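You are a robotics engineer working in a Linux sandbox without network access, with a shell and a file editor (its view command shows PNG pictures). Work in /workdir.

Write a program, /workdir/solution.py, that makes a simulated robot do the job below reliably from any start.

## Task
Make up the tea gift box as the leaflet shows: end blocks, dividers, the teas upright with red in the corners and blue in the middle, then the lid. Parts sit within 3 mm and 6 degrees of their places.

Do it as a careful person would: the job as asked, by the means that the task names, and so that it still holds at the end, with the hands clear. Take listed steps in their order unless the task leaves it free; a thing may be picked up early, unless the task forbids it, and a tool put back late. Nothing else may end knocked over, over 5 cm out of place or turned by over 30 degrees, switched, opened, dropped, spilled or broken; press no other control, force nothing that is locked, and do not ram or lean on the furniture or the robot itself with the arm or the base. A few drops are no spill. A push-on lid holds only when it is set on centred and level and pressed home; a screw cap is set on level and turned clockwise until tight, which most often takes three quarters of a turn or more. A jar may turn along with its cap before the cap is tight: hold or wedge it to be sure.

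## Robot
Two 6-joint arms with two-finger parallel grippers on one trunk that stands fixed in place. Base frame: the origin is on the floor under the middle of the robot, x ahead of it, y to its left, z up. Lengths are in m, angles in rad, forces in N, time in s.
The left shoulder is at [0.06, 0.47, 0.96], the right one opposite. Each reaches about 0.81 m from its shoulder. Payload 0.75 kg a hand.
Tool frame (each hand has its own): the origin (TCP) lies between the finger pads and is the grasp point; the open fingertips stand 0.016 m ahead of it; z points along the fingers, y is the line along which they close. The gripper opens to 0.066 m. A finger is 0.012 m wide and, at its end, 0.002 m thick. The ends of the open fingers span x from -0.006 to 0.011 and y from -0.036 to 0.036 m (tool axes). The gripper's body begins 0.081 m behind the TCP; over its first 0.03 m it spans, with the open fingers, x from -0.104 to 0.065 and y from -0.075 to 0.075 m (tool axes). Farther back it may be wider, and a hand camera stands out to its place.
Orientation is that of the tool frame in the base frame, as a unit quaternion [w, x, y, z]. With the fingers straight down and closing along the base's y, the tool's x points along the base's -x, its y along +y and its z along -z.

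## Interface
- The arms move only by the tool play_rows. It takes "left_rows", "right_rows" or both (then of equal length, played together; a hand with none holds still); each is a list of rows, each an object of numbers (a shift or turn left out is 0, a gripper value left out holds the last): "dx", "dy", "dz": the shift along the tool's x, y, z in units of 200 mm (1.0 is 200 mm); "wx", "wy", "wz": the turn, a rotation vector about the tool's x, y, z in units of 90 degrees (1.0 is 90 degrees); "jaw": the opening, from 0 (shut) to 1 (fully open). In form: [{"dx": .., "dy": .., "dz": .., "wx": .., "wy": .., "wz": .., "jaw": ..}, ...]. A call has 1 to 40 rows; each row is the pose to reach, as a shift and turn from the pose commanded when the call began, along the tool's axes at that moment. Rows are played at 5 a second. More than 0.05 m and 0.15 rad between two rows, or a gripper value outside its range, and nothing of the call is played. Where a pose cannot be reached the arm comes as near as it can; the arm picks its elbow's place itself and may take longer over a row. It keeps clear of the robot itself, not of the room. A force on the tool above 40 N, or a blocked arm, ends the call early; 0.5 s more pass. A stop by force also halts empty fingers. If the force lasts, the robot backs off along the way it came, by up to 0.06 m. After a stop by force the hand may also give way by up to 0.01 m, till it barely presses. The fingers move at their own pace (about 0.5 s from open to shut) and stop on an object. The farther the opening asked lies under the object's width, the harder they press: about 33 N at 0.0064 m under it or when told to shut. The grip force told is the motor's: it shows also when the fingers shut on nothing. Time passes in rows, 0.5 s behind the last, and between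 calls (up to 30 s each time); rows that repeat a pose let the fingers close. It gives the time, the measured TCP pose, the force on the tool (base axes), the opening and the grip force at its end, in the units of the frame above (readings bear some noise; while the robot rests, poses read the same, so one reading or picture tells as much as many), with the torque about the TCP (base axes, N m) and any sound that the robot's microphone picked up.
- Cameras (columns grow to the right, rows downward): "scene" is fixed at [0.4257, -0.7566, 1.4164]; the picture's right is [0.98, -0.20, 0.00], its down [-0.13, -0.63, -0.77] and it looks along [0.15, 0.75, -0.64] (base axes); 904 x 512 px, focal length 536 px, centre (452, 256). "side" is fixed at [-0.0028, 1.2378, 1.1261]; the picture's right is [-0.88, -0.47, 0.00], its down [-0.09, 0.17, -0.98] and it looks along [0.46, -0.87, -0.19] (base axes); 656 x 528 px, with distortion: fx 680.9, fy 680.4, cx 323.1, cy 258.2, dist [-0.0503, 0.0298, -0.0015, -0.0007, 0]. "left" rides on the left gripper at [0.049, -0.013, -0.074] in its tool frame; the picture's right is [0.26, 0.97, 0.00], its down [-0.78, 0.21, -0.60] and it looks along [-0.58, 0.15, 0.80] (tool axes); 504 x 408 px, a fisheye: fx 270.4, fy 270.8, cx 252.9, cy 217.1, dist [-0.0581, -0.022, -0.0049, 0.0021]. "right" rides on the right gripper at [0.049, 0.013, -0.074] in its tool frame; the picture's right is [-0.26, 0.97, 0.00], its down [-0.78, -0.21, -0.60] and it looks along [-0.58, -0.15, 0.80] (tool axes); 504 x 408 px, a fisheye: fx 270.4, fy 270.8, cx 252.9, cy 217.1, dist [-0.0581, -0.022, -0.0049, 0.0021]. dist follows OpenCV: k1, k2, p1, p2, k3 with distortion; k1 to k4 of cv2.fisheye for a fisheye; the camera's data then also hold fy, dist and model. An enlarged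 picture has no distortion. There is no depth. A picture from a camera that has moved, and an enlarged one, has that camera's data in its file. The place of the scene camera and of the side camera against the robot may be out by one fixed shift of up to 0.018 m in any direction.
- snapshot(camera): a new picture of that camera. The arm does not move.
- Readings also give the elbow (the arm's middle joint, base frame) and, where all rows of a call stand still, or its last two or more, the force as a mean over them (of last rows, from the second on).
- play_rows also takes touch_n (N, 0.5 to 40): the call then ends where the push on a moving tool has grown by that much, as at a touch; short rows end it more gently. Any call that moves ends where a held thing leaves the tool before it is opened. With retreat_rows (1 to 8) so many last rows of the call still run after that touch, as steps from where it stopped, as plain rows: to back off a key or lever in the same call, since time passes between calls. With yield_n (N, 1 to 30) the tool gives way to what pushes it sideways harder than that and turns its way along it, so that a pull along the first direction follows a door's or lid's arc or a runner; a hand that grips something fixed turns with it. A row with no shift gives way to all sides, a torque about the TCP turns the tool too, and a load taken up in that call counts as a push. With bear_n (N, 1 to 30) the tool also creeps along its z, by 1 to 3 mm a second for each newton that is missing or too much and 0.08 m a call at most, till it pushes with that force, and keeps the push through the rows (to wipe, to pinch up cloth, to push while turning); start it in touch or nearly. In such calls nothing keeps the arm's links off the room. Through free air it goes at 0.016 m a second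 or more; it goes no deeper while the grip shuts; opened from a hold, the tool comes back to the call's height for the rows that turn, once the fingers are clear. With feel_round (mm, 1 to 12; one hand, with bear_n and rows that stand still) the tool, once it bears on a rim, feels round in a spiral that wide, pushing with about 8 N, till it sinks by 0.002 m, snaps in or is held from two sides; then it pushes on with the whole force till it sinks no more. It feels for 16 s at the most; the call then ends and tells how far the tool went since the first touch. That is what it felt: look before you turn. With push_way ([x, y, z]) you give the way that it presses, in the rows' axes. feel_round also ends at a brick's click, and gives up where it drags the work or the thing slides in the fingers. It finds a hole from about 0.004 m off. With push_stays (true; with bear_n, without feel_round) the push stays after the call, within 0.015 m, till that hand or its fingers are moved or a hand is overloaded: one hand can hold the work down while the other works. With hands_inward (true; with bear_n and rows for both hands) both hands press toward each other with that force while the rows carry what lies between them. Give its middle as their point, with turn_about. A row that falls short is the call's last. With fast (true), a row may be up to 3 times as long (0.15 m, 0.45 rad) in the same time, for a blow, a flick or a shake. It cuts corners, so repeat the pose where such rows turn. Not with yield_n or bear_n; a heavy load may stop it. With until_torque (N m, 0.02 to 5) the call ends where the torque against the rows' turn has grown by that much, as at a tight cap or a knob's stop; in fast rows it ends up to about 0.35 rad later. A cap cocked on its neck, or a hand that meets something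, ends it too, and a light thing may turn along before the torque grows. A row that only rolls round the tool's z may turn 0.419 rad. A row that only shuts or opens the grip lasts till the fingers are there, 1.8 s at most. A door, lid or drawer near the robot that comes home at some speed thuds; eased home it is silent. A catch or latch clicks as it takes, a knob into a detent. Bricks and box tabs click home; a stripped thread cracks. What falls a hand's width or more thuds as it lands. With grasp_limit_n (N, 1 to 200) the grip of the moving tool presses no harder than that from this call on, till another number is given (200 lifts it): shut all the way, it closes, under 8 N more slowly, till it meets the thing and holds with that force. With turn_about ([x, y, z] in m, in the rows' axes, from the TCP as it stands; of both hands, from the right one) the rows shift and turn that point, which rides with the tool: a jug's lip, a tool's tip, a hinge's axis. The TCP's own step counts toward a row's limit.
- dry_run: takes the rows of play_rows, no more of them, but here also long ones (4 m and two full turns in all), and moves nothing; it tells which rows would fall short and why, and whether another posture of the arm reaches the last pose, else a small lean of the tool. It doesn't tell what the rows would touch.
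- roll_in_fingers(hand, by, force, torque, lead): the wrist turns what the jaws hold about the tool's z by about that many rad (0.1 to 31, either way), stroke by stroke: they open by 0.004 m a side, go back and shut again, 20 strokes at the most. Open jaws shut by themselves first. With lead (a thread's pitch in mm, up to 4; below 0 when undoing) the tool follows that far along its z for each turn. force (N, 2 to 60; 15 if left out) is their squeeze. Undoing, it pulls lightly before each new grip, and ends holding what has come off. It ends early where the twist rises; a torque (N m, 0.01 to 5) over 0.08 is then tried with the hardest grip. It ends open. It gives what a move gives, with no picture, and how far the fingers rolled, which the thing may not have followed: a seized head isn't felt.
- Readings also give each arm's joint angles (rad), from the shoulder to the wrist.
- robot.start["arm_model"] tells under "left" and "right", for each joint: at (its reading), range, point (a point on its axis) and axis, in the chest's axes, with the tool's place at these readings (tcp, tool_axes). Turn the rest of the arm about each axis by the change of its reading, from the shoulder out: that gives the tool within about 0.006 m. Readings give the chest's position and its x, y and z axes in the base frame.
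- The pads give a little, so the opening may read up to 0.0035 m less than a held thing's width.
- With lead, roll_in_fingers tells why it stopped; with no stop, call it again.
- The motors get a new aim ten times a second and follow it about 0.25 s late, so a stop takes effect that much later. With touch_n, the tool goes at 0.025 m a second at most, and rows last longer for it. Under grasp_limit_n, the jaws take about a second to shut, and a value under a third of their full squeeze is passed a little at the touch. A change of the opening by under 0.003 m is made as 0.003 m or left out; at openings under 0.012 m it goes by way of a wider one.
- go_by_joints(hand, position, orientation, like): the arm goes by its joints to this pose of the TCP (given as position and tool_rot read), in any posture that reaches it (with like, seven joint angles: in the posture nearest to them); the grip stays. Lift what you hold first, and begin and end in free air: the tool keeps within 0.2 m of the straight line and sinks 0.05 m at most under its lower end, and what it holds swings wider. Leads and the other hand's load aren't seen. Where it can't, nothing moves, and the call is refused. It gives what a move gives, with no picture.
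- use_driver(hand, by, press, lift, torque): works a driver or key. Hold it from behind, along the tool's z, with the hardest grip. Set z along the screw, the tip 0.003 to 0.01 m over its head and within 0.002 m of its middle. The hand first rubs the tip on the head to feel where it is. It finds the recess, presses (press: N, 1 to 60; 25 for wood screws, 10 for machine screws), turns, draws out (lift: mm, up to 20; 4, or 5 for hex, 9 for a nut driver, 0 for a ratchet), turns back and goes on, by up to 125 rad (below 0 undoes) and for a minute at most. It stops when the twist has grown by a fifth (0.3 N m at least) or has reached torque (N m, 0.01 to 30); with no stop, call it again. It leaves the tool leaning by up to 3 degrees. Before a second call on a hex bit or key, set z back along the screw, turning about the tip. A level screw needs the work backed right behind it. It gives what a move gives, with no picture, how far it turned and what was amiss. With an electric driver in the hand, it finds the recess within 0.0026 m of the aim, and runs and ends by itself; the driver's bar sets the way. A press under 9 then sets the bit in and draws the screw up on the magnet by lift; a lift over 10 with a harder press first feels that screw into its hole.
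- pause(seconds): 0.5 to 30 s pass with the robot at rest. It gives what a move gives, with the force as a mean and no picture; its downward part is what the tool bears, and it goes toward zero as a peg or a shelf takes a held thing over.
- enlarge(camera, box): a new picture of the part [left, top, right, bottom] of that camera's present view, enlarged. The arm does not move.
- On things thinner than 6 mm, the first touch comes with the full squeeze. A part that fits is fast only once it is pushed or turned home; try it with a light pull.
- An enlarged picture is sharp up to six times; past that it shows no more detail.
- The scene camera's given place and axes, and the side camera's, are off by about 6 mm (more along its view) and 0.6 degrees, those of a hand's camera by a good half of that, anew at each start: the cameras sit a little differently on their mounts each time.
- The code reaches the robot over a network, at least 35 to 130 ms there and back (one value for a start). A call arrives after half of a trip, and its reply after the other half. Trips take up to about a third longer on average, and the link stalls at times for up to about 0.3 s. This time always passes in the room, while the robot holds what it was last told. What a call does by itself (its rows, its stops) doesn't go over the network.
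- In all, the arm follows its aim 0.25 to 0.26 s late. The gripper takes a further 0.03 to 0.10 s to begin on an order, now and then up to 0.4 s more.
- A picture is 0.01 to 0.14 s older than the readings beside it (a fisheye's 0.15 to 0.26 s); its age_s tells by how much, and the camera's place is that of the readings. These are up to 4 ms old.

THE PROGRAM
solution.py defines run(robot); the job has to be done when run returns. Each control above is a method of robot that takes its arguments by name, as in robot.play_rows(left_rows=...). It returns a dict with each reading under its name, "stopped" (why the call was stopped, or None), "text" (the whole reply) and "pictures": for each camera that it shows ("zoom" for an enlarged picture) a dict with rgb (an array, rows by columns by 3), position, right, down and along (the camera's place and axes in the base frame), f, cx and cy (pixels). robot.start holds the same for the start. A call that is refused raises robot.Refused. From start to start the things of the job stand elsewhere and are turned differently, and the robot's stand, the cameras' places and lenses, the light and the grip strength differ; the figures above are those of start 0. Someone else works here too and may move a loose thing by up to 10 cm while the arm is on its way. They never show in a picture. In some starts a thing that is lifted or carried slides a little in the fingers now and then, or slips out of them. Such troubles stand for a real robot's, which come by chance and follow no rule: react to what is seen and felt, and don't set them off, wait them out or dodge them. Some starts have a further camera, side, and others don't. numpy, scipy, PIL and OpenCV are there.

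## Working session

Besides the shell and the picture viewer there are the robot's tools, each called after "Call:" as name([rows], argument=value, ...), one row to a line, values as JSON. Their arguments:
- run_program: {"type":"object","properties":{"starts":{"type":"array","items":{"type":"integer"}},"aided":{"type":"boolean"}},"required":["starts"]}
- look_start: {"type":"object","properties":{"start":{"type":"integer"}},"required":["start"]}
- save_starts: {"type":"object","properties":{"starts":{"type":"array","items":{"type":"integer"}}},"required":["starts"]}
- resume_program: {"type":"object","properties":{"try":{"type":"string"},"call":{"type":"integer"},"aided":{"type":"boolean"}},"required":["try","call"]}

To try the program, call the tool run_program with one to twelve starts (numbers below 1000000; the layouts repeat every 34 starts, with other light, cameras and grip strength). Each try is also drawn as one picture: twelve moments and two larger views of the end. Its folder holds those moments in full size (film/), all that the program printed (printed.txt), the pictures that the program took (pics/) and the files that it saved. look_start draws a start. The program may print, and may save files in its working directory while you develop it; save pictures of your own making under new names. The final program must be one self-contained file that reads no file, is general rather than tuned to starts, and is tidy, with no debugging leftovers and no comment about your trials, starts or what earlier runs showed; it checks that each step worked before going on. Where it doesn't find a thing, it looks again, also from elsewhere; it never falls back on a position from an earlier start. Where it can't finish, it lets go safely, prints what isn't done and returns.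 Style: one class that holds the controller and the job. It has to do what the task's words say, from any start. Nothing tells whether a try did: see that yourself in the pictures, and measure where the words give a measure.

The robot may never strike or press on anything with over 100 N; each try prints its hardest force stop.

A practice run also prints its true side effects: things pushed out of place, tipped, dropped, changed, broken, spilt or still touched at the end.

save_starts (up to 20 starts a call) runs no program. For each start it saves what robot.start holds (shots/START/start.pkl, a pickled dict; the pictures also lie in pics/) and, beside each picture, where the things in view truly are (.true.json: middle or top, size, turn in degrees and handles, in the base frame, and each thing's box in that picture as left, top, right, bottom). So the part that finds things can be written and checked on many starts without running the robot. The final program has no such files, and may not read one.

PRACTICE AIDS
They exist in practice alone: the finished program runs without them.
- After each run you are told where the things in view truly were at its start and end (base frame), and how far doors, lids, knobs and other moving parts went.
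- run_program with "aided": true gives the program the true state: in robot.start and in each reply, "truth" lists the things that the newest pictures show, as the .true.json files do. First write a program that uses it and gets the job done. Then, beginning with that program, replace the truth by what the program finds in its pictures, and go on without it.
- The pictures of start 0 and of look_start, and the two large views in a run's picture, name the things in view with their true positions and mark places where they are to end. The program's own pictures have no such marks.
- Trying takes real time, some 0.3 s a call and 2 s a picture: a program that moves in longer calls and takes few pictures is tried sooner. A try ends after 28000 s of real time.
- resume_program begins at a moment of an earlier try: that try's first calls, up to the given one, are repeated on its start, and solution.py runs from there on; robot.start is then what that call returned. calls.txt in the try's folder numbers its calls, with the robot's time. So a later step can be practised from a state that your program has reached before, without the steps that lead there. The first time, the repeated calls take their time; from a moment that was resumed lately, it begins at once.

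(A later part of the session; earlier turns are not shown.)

```bash
cd /workdir && cat src/35_grasps.py src/55_plan.py src/70_job.py src/80_run.py
```

```text
# ---------------------------------------------------------------- the job's places and grasps
# The work frame is the base frame with its origin raised to the bench top.

BENCH_HEIGHT = 0.74                         # a first guess; the pictures measure it
FLOOR, PITCH = 4 * MM, 47 * MM              # the box's floor, and from cell to cell
CLEAR = 80 * MM                             # what is carried passes over everything at this height
STAND_FRONT = 0.24                          # the robot's own stand is higher than the parts
PICTURE = [110, 30, 400, 300]               # the part of a hand camera's view that is used
TALL_PICTURE = [130, 0, 380, 280]           # the same with a divider in the hand
TEAS, DIVIDERS = ('yellow', 'blue', 'red'), ('long', 'cross')
ON_END = lying_shape(SHAPES['block'], slab_shape(), 2)      # a flat block is righted by way of its end
LYING = {'block': lying_shape(ON_END, repeats=2), **{kind: lying_shape(SHAPES[kind]) for kind in TEAS}}
# Spots that stand out from what is a step to either side, and do not when the thing is turned round, in mm.
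MARKS = {'block': (cuboid((4.2, 5.8), (-23.5, 23.5), (56,)), (0, 6.5, 0)),
         'rack': (cuboid((-23.5, 23.5), (-48, 16), (46,)), (6.5, 0, 0)),
         'yellow': (cuboid((11.4, 12.2, 13.0), (-3, 3), (41,)), (5, 0, 0)),
         **dict.fromkeys(('red', 'blue'), (cuboid((3, 6), range(-8, 9, 2), (41,)), (0, 4, 0)))}
COUNTS = {'box': 1, 'lid': 1, 'rack': 1, 'leaflet': 1, 'block': 2, 'red': 4, 'yellow': 4, 'blue': 1}
SURVEYS = {'left': np.array([(0.42, 0.10), (0.62, 0.10), (0.63, 0.38), (0.40, 0.36)]),
           'right': np.array([(0.48, 0.03), (0.42, -0.14), (0.64, -0.12), (0.65, -0.42), (0.40, -0.40)])}
PLACES = (
    [('block', flat(-side * 77.3 * MM, 0, math.pi * (side < 0), FLOOR)) for side in (1, -1)]
    + [('long', flat(0, side * PITCH / 2, 0, FLOOR)) for side in (1, -1)]
    + [('cross', flat(side * PITCH / 2, 0, math.pi / 2, FLOOR)) for side in (1, -1)]
    + [('blue', flat(0, 0, 0, FLOOR))]
    + [('yellow', flat(i * PITCH, j * PITCH, 0, FLOOR)) for i, j in ((1, 0), (-1, 0), (0, 1), (0, -1))]
    + [('red', flat(i * PITCH, j * PITCH, 0, FLOOR)) for i in (1, -1) for j in (1, -1)]
    + [('lid', flat(0, 0, 0, 27 * MM))])
HIDING = slice(6, 11)                       # once these places are filled, the teas hide the dividers
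SEATED = (1.2, 1.2, 0.6, 0.6, 0.6, 1.2)     # the doubt of a part's pose in its place
LEANING = np.array([36 * MM, 0, 8 * MM, 0, -1, 0])      # the twist of a block that tips out over the box's wall
PHASES = (('block',), ('long',), ('cross',), TEAS + ('lid',))
UNREACHABLE = 60.0                          # a cost from which on a way of holding is ruled out
EXTRA_MOVE = 3.5                            # the cost of setting a part down on the way, or of a drag


def hand_points(opening):
    """Points on the outside of the fingers, the gripper's body and its cameras, in the tool's frame."""
    points = [(4 + x, side * (opening / MM / 2 + 1.25 + 0.452 * h), 16 - h) for side in (-1, 1)
              for h in (0, 5, 10, 16, 24, 36, 50, 66) for x in (-5.1 - 0.357 * h, 0, 5.1 + 0.194 * h)]
    for xs, ys, zs in (((-20, 20), (-75, 75), (-81,)), ((35, 67), (-28, 0, 28), (-68, -95)),
                       ((-104, -70), (-25, 25), (-81, -120)), ((-40, 40), (-40, 40), (-190,))):
        points += list(cuboid(xs, ys, zs))
    return np.array(points) * MM


def carry_points(poses, points):
    """The points at each of an array of poses."""
    return np.swapaxes(poses[..., :3, :3] @ points.T + poses[..., :3, 3:], -1, -2)


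def grip(width, opening, force, top, depth, yaws, tilts, weight, leans=(0,), offsets=(0,)):
    """How a part is held, in millimetres, newtons and degrees; weight is how much exactness it needs.

    The tool's poses are in the part's frame. Leaning and off-centre ones only serve to move it about the
    bench; held are the poses once the part has turned square to the fingers, and ends how it is set down.
    """
    def tools(ways):
        return np.array([flat(0, 0, yaw * DEG, (top - depth) * MM) @ shift(offset * MM)
                         @ pointing(0, tilt * DEG, lean * DEG) @ inv(PINCH) for yaw, tilt, lean, offset in ways])

    ways = np.array(list(itertools.product(yaws, tilts, leans, offsets)), float)
    _, tilt, lean, offset = ways.T
    return Bag(width=width * MM, opening=opening * MM, force=force, weight=weight, tools=tools(ways),
               held=tools(ways * (1, 1, 0, 1)), ends=np.tile(np.eye(4), (len(ways), 1, 1)),
               centred=offset == 0, plain=(lean == 0) & (offset == 0) & (tilt < 45),
               cost=((tilt - 3) / 22) ** 2 + (tilt < 0) * 0.3 + (lean / 7) ** 2 + np.abs(offset) / 25)


def lying_grip(form, ahead, force, depth, yaws, leans, offsets):
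    """A fallen part is held ahead of its middle and stood up, or else laid down where that can be done."""
    _, half, top = form.high / MM
    lying = grip(2 * half, JAW_SPAN / MM, force, top, depth, yaws, LYING_TILTS, 1.4, leans, offsets)
    tools, held = shift(ahead * MM) @ lying.tools, shift(ahead * MM) @ lying.held
    room = carry_points(inv(form.tipped) @ held, hand_points(JAW_SPAN))[..., 2].min(1)
    stands = lying.centred & (room > 10 * MM) & ((inv(form.tipped) @ held)[:, 2, 2] < -0.45)
    vars(lying).update(tools=np.r_[tools[stands], lying.tools], held=np.r_[held[stands], lying.held],
                       plain=np.r_[np.zeros(stands.sum(), bool), stands & lying.plain],
                       ends=np.r_[[inv(form.tipped)] * stands.sum(), lying.ends],
                       cost=np.r_[lying.cost[stands], lying.cost + 3 * EXTRA_MOVE])
    return lying


def grip_of(thing):
    if not thing.form.upright:
        return GRIPS[thing.kind]
    return LYING_GRIPS['tea' if thing.kind in TEAS else 'on end' if thing.form is ON_END else 'flat']


def gate(level, play, search=(0, 0), aside=0.0, pitch=0.0, sway=0.0):
    """A rim or a gap that a part has to pass on its way in, in millimetres and degrees.

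    level is the height of the middle of its foot there, play how far off it may be along its own axes, and
    search how far apart further tries are along the box's. It is held aside along its length and pitched,
    with one end or the other leading, and the wrist sways it about to feel for the gap.
    """
    return Bag(level=level * MM, play=np.array(play) * MM, search=np.array(search) * MM, sway=sway * DEG,
               offsets=[pose(rot_y(end * pitch * DEG), (end * aside * MM, 0, 0)) for end in (1, -1)])


TILTS = (-20, -10, 0, 7, 14, 21, 28)
FAR_TILTS = TILTS + (35, 42, 49, 56)
GRIPS = {'block': grip(16, 36, 26, 56, 12, (90, -90), FAR_TILTS, 1.2, (0, -15, 15, -28, 28, -39, 39), (0, -30, -52)),
         'long': grip(3, 16, 30, 36, 11, (0,), TILTS, 2.0),
         'cross': grip(3, 16, 30, 36, 10, (0,), TILTS, 1.4),
         'red': grip(41, 62, 10, 52.5, 10, (0,), FAR_TILTS, 1.4, (0, -18, 18, -28, 28), (0, -9)),
         'yellow': grip(41, 62, 10, 52.5, 10, (0,), FAR_TILTS, 1.4),
         'lid': grip(22, 50, 30, 58, 12, range(0, 180, 20), TILTS + (35,), 1.5)}
GRIPS['blue'] = GRIPS['red']
LYING_TILTS = (-48, -41, -34, -17, 0, 17, 34, 41, 48, 54)
LYING_GRIPS = {'tea': lying_grip(LYING['red'], 10, 10, 23.5, (0, 90, 180, 270), (0, -18, 18), (0, -9)),
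               'flat': lying_grip(LYING['block'], 52, 26, 9, (0, 180), (0,), (0, -48)),
               'on end': lying_grip(ON_END, 14, 26, 18, (0, 180), (0,), (0,))}
GATES = {'block': [gate(40, (4, 3, 3), (2, 2))],
         'long': [gate(67.2, (1.2, 1.0, 2), (1.0, 0.5), pitch=-5, sway=2.2),
                  gate(54.3, (4, 4, 7), (0.8, 0.3), aside=-1.5, pitch=-5, sway=2.2)],
         'cross': [gate(40, (0.9, 0.9, 2), (0.6, 1.1)), gate(22, (2.5, 1.0, 3), (2.4, 0))],
         **dict.fromkeys(TEAS, [gate(60, (1.5, 1.5, 3), (-1.5, 0.5)), gate(40, (0.8, 0.8, 2.5), (1.3, 1.5))])}
PROBE_DEPTH = 5.5 * MM
PROBES = ((0, 0), (1, 1), (1, -1), (-1, 1), (-1, -1), (0, 0))
BLOCK_ENTRY, BLOCK_SLANTS = shift(34 * MM), np.array([flat(36 * MM, 0, turn * DEG) for turn in (24, -24)])
WALL_PINCHES = np.array([shift(x * MM, y * MM, 28 * MM) @ pointing(yaw * DEG + turn, tilt * DEG) @ inv(PINCH)
                         for along in (-47, 0, 47) for side in (1, -1)
                         for x, y, yaw in ((along, side * 71.2, 0), (side * 87.2, along * 0.8, 90))
                         for turn in (0, math.pi) for tilt in (0, 12, 24, 34)])
WALL_COSTS = 8 * (1 + WALL_PINCHES[:, 2, 2])
SIDE_PINCHES = WALL_PINCHES[np.abs(WALL_PINCHES[:, 1, 1]) > 0.9]    # these stay free once the blocks are in
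WALL_OPENING = 22 * MM


def symmetries(form):
    return np.array([flat(0, 0, 2 * math.pi * k / form.repeats) for k in range(form.repeats)])


def turned_like(T, wanted, repeats):
    """Of the poses in which a shape looks as at T, the one whose yaw is nearest to the wanted one's."""
    apart = yaw_of(wanted) - yaw_of(T)
    return T @ flat(0, 0, apart - wrap(apart, 2 * math.pi / repeats))


def corners_of(form):
    return cuboid(*zip(form.low, form.high))


def footprint(form):
    """Points at most 25 mm apart over the rectangle that a shape covers."""
    xs, ys = (np.linspace(low, high, int((high - low) / 0.025) + 2) for low, high in zip(form.low[:2], form.high))
    return cuboid(xs, ys, (0,))


def distance_to(form, T, points):
    """About how far points are from a shape at pose T; below zero they are in it."""
    local = apply(inv(T), points)
    apart = np.maximum(form.low - local, local - form.high).max(-1)
    near = apart < 30 * MM
    heights = local[near] @ form.planes[:, :3].T + form.planes[:, 3]
    apart[near] = np.maximum.reduceat(heights, form.starts, axis=1).min(1) if near.any() else 0
    return apart


def flat_distance(form, poses, points):
    """How far the nearest of some points is from a shape's footprint, at each of an array of poses."""
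    local = (points[:, :2] - poses[..., None, :2, 3]) @ poses[..., :2, :2]
    beyond = np.maximum(form.low[:2] - local, local - form.high[:2])
    return (np.linalg.norm(np.maximum(beyond, 0), axis=-1) + np.minimum(beyond.max(-1), 0)).min(-1)


def lifted(poses, height):
    poses = poses.copy()
    poses[..., 2, 3] += height
    return poses


Setback = RuntimeWarning                    # a step went wrong, and the job goes on from what is seen



    # ------------------------------------------------------------ planning
    # Costs come in arrays that end in the axes arm, symmetry of the part, grasp.

    def clearance(self, points, without):
        """The least distance from the known things of each set of points."""
        least = points[..., 2].min(-1)
        for thing in self.things:
            if not thing.lost and thing not in without:
                least = np.minimum(least, distance_to(thing.form, self.where(thing), points).min(-1))
        return least

    def crowding(self, tools, opening, without):
        room = self.clearance(carry_points(tools, hand_points(opening)), without)
        return UNREACHABLE * (room < 2.5 * MM) + (np.maximum(10 * MM - room, 0) / (5 * MM)) ** 2

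    def drop_height(self, tools, thing):
        """How far over its place a part has to be let go so that the fingers touch nothing else."""
        heights = np.arange(0, 21, 4) * MM
        points = carry_points(tools, hand_points(GRIPS[thing.kind].width + 6 * MM))
        room = np.array([self.clearance(points + (0, 0, height), [thing]) for height in heights])
        return np.where(room > 1.5 * MM, heights.reshape((-1,) + (1,) * (room.ndim - 1)), 1.0).min(0)

    @staticmethod
    def tools_at(form, poses, grasps):
        return (poses[..., None, :, :] @ symmetries(form))[..., None, :, :] @ grasps

    def plain_tools(self, kind, poses):
        return self.tools_at(SHAPES[kind], poses, GRIPS[kind].tools[GRIPS[kind].plain])

    def hold_costs(self, tools, weight=0.6, lift=CLEAR):
        return np.stack([np.maximum(self.strain(arm, tools, weight), self.strain(arm, lifted(tools, lift), weight))
                         for arm in self.arms], -3)

    def pick_costs(self, thing, plain=True, without=()):
        """After setbacks these are shaken up, so that the same grasp is not tried again and again."""
        grip = grip_of(thing)
        chosen = grip.plain | (not plain)
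        tools = self.tools_at(thing.form, self.where(thing), grip.tools[chosen])
        costs = self.hold_costs(tools) + self.crowding(tools, grip.opening, [thing, *without]) + grip.cost[chosen]
        return costs + self.rng.uniform(0, 1.5 * min(max(self.setbacks - 1, 0), 4), costs.shape)

    def put_costs(self, kind, poses):
        """What it costs to put parts in at these poses; a block goes in at a slant."""
        costs = self.hold_costs(self.plain_tools(kind, poses), GRIPS[kind].weight)
        if kind == 'block':
            square, *slanted = (self.hold_costs(self.plain_tools(kind, poses @ T))
                                for T in (BLOCK_ENTRY, *BLOCK_SLANTS))
            costs = np.max([costs, square, np.minimum(*slanted)], 0)
        return costs

    def place_costs(self, thing, index):
        seat = self.where(self.box) @ PLACES[index][1]
        drop = self.drop_height(self.plain_tools(thing.kind, seat), thing) / MM / (10 if thing.kind in TEAS else 0.5)
        return self.put_costs(thing.kind, seat) + np.minimum(drop ** 2, UNREACHABLE)

    def spare(self, kind):
        return [thing for thing in self.of_kind(kind) if not (thing.lost or thing.form.upright or thing in self.filled)]

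    def free_poses(self, form, count, margin):
        """Random poses at which a shape stands on the part of the bench that is known to be there."""
        poses = np.array([flat(*self.rng.uniform(*self.bench), self.rng.uniform(-math.pi, math.pi))
                          for _ in range(count)])
        corners = carry_points(poses, corners_of(form))[..., :2]
        return poses[((corners > self.bench[0] + margin) & (corners < self.bench[1] - margin)).all((1, 2))]

    def sweeps(self, sites):
        """The poses through which the box is dragged to each site."""
        start = self.box.pose
        return np.array([[between(start, site, t) for t in np.linspace(0, 1, 21)] for site in sites])

    def in_the_way(self, sweeps):
        """The other things on the bench, and for each whether it is in the way of each sweep."""
        things = [thing for thing in self.on_bench() if thing is not self.box]
        room = np.array([flat_distance(self.box.form, sweeps, apply(thing.pose, footprint(thing.form)))
                         for thing in things])
        return things, (room < np.minimum(room[..., :1] - 2 * MM, 13 * MM)).any(-1)

    def drag_costs(self, sweeps):
        """The cost of each sweep for each arm and pinch of the box's wall."""
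        poses = np.concatenate([sweeps[:, ::2], lifted(sweeps[:, [0, -1]], 55 * MM)], 1)
        costs = self.hold_costs(poses[:, :, None] @ WALL_PINCHES, 0.4, 0.0).max(-2)
        return costs + self.crowding(self.box.pose @ WALL_PINCHES, WALL_OPENING, [self.box]) + WALL_COSTS

    def brush_costs(self, sweep):
        """Rules out the pinches in which the hand would brush, along a sweep, what stays on the bench."""
        gone = [thing for thing in self.things if thing is self.box or thing.parent is self.box]
        gone += [thing for thing, blocked in zip(*self.in_the_way(sweep[None])) if blocked[0]]
        room = self.clearance(carry_points(sweep[:, None] @ WALL_PINCHES, hand_points(WALL_OPENING)), gone)
        return UNREACHABLE * (room < np.minimum(room[0] - 2 * MM, 10 * MM)).any(0)

    def free_spots(self, thing, sweep=()):
        """Poses on the bench at which a part is clear of the others and of the box's way."""
        spots = self.free_poses(thing.form, 700, 0.0)
        obstacles = [(other.form, other.pose) for other in self.on_bench() if other is not thing]
        for form, T in obstacles + [(self.box.form, T) for T in sweep]:
            for own in filter(None, (thing.form, thing.form.upright)):
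                spots = spots[flat_distance(own, spots, apply(T, footprint(form))) > 24 * MM]
        return spots

    def stages(self, thing, sweep=()):
        """Free spots for a part, and what it costs to bring it there and to pick it up again."""
        spots, grip, picks = self.free_spots(thing, sweep), grip_of(thing), self.pick_costs(thing, False)
        puts = self.hold_costs(self.tools_at(thing.form, spots, grip.ends @ grip.held))
        way = np.linalg.norm(spots[:, :2, 3] - thing.pose[:2, 3], axis=1)[:, None, None]
        return Bag(spots=spots, picks=picks, puts=puts, there=picks.min(-2) + puts.min(-2) + way + EXTRA_MOVE,
                   again=puts.min(-2)[..., grip.plain] + grip.cost[grip.plain])

    def fetch_costs(self, thing):
        """What it costs to get a part into each plain grasp of each arm, by way of a spot if need be."""
        costs = self.pick_costs(thing).min(-2)
        if thing.parent is None:
            stages = self.stages(thing)
            via = stages.there.min((1, 2), keepdims=True) + stages.again
            costs = np.minimum(costs, via.min(0, initial=UNREACHABLE))
        return np.minimum(costs, costs.min() + 20) if thing.parent is None else costs

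    def site_costs(self, sites, places):
        """What it costs to fill these places with the box at each of some sites, and to get it away again."""
        total = self.hold_costs(sites[:, None, None] @ SIDE_PINCHES).min((1, 2, 3))
        for kind in dict.fromkeys(PLACES[index][0] for index in places):
            picks = np.array([self.fetch_costs(thing) for thing in self.spare(kind)])
            poses = sites[:, None] @ np.array([PLACES[index][1] for index in places if PLACES[index][0] == kind])
            puts = self.put_costs(kind, poses).min(-2)
            pairs = (puts[:, :, None] + picks).min((-2, -1))
            if kind in TEAS:
                total = total + (pairs.min(1).sum(1) + pairs.min(2).sum(1)) / 2
            else:
                both = [np.minimum(np.diagonal(order, 0, 1, 2), 3 * EXTRA_MOVE + order.min((1, 2))[:, None]).sum(1)
                        for order in (pairs, pairs[:, ::-1])]
                total = total + np.minimum(*both)
        return total

    def choose_site(self, places, effort):
        """Where the box is best dragged for these places; None if that is not worth the effort."""
        sites = self.free_poses(self.box.form, 2500, 0.0)
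        sweeps = self.sweeps(sites[np.abs(sites[:, 1, 3]) < 0.35])
        things, blocked = self.in_the_way(sweeps)
        costs = [self.stages(thing).there.min(initial=UNREACHABLE) if thing.kind in GRIPS else UNREACHABLE
                 for thing in things] @ blocked
        sweeps, costs = sweeps[costs < UNREACHABLE], costs[costs < UNREACHABLE]
        costs += [effort + sum(np.multiply(gap(sweep[0], sweep[-1]), (4, 0.4))) for sweep in sweeps]
        costs = costs[:, None] + self.drag_costs(sweeps).min(1)
        sweeps, costs = sweeps[costs.min(1) < UNREACHABLE], costs[costs.min(1) < UNREACHABLE]
        here, *there = self.site_costs(np.concatenate([[self.box.pose], sweeps[:, -1]]), places)
        site, least = None, here
        for k in np.argsort(costs.min(1) + there):
            if costs[k].min() + there[k] < least:
                cost = (costs[k] + self.brush_costs(sweeps[k])).min()
                if cost < UNREACHABLE and cost + there[k] < least:
                    site, least = sweeps[k, -1], cost + there[k]
        return site

    def staging(self, thing, onward=0.0, sweep=()):
        """The best way to set a part down elsewhere, given what each arm and grasp cost from there on."""
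        stages, grip, turns = self.stages(thing, sweep), grip_of(thing), symmetries(thing.form)
        later = np.minimum(stages.again + onward, stages.again + 20 + np.min(onward)).min((1, 2), keepdims=True)
        total = stages.there + later
        for best in np.argsort(total, axis=None)[:80]:
            spot, side, grasp = np.unravel_index(best, total.shape)
            target = stages.spots[spot] @ turns[stages.puts[spot, side, :, grasp].argmin()] @ grip.ends[grasp]
            if self.crowding((target @ grip.held[grasp])[None], grip.opening, [thing])[0] < 1:
                return Bag(cost=total[spot, side, grasp], thing=thing, arm=self.arms[side], place=None, target=target,
                           turn=turns[stages.picks[side, :, grasp].argmin()], grasp=grip.tools[grasp],
                           held=grip.held[grasp])
        return Bag(cost=math.inf, thing=thing)

    def transfer(self, thing, index):
        """The best way to bring a part straight to a place in the box."""
        picks, puts = self.pick_costs(thing), self.place_costs(thing, index)
        total, grip, turns = picks.min(1) + puts.min(1), GRIPS[thing.kind], symmetries(thing.form)
        side, grasp = np.unravel_index(total.argmin(), total.shape)
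        return Bag(cost=total.min(), thing=thing, arm=self.arms[side], place=index, onward=puts.min(1),
                   turn=turns[picks[side, :, grasp].argmin()], grasp=grip.tools[grip.plain][grasp],
                   held=grip.held[grip.plain][grasp], target=PLACES[index][1] @ turns[puts[side, :, grasp].argmin()])

    def next_move(self, places):
        """The best next move toward filling one of the first kind of these places.

        A part that lies amiss in the box has to be the next one, as it takes up the room.
        """
        kind = PLACES[places[0]][0]
        things = [thing for thing in self.spare(kind) if thing.parent is self.box] or self.spare(kind)
        moves = [self.transfer(thing, index) for thing in things for index in places if PLACES[index][0] == kind]
        best = min(moves, key=lambda move: move.cost)
        if best.cost > 2 * EXTRA_MOVE and best.thing.parent is None:
            onward = np.min([move.onward for move in moves], 0)
            best = min(best, self.staging(best.thing, onward), key=lambda move: move.cost)
        return best if best.cost < UNREACHABLE else self.clearing(best.thing)

    def clearing(self, thing):
        """The move that takes away the part which is most in the way of picking this one."""
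        others = [other for other in self.on_bench() if other.kind in GRIPS and other is not thing]
        if not self.pick_costs(thing, False, others).min() < UNREACHABLE <= self.pick_costs(thing, False).min():
            raise Setback(f'no way is found to move the {thing.kind}')
        other = min(others, key=lambda other: self.pick_costs(thing, False, [other]).min()
                    + 20 * gap(other.pose, self.where(thing))[0])
        return self.staging(other, sweep=[self.where(thing)])

    # ------------------------------------------------------------ the job

    def open_places(self):
        """The places of the present phase that are still to be filled."""
        empty = [index for index, thing in enumerate(self.filled) if thing is None]
        phase = next(phase for phase in PHASES if PLACES[empty[0]][0] in phase)
        return [index for index in empty if PLACES[index][0] in phase]

    def move_box(self, places):
        """Drags the box to where the arms reach these places well, clearing its way first."""
        for effort in (0.5, 1.5, 3):
            site = self.choose_site(places, effort * EXTRA_MOVE)
            if site is None:
                return
            sweep = self.sweeps([site])
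            for thing, blocked in zip(*self.in_the_way(sweep)):
                if blocked[0]:
                    self.carry_out(self.staging(thing, sweep=sweep[0]))
            self.drag(site)

    def nearest_arm(self, thing):
        return min(self.free_arms(), key=lambda arm: -arm.side * self.where(thing)[1, 3])

    def seek_in_box(self, thing):
        """Looks whether a part that is not found on the bench has dropped into a place of its kind."""
        places = [index for index in self.open_places() if PLACES[index][0] == thing.kind]
        if self.box.lost or self.bench is None or not places:
            raise Setback(f'a {thing.kind} is not found')
        was, arm = self.in_box(thing), self.nearest_arm(self.box)
        index = min(places, key=lambda index: gap(was, PLACES[index][1])[0])
        self.count_in(thing, index, was)
        self.make_room(arm)
        self.confirm(arm, index)

    def take_stock(self):
        """Finds whatever is not known, and learns which way round the blocks and the rack stand."""
        for thing in self.things:
            if thing.lost and self.bench is not None:
                self.survey(self.nearest_arm(thing), [self.where(thing)[:2, 3]])
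        for turn in range(3):
            for arm in self.arms:
                if arm.gains is None or any(thing.lost for thing in self.things):
                    aside = self.rng.uniform(-0.06, 0.06, 2) * (turn + self.setbacks > 0)
                    self.survey(arm, SURVEYS[arm.name] + aside)
        for thing in self.things:
            if thing.lost:
                self.seek_in_box(thing)
            if thing.parent is None and not thing.sides_known:
                self.inspect(thing)
        if self.bench is None:
            corners = np.vstack([apply(thing.pose, corners_of(thing.form)) for thing in self.on_bench()])
            self.bench = np.array([corners.min(0), corners.max(0)])[:, :2]
            self.split_rack()
            for radius in (0.35, 0.25):
                self.follow(self.eye, self.overview(self.box.pose[:3, 3], radius), [self.box], 8, self.things)

    def step(self):
        """Fills one more place, or brings a part nearer to it."""
        self.take_stock()
        places = self.open_places()
        for index, block in enumerate(self.filled[:2]):
            if block and places[0] in (2, 3):
                if apply(inv(PLACES[index][1]) @ block.pose, [(0, -0.068, 0), (0, 0.068, 0)])[:, 0].max() > 1.5 * MM:
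                    self.snug(index)
        if self.move:
            return self.deliver()
        for thing in self.on_bench():
            if thing.form.upright:
                move = self.staging(thing)
                return self.carry_out(move if move.cost < UNREACHABLE else self.clearing(thing))
        if not any(thing.kind in TEAS for thing in self.filled if thing):
            if all(self.filled[:6]):
                middles = np.array([thing.pose[:2, 3] for thing in self.filled[2:6]])
                self.drift = np.clip([middles[2:, 0].mean(), middles[:2, 1].mean()], -MM, MM)
            self.move_box(places)
        self.carry_out(self.next_move(places))

    def recover(self):
        """After a setback, a part that has left the fingers counts as lost."""
        if self.move:
            arm, thing = self.move.arm, self.move.thing
            self.settle()
            self.settle()
            if not self.grips(arm, self.move.width):
                self.lay_on_bench(thing, self.where(thing), 30)
                thing.lost, self.move = True, None
                self.set_jaws(arm, JAW_SPAN)

    def do_job(self):
        for arm in self.arms:
            self.anchor(arm)
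        done = 0
        for _ in range(120):
            if all(self.filled) or self.setbacks > 8:
                break
            try:
                self.step()
            except self.troubles as trouble:
                print('Setback:', trouble)
                self.setbacks += 1
                self.recover()
            if sum(map(bool, self.filled)) > done:
                done, self.setbacks = sum(map(bool, self.filled)), 0
        self.wind_up()

    def wind_up(self):
        """Sets down what is still held, takes the hands away and tells how the job stands."""
        for _ in range(3):
            try:
                if self.move:
                    arm, thing = self.move.arm, self.move.thing
                    self.set_down(arm, thing, self.handy_spot(arm, thing, inv(thing.pose)))
                for arm in self.arms:
                    self.park(arm)
                break
            except self.troubles:
                self.recover()
        missing = [kind for (kind, _), thing in zip(PLACES, self.filled) if thing is None]
        print('Not done, still to be put in: ' + ', '.join(missing) if missing else 'The gift box is made up.')


def run(robot):
    TeaBoxJob(robot).do_job()
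```

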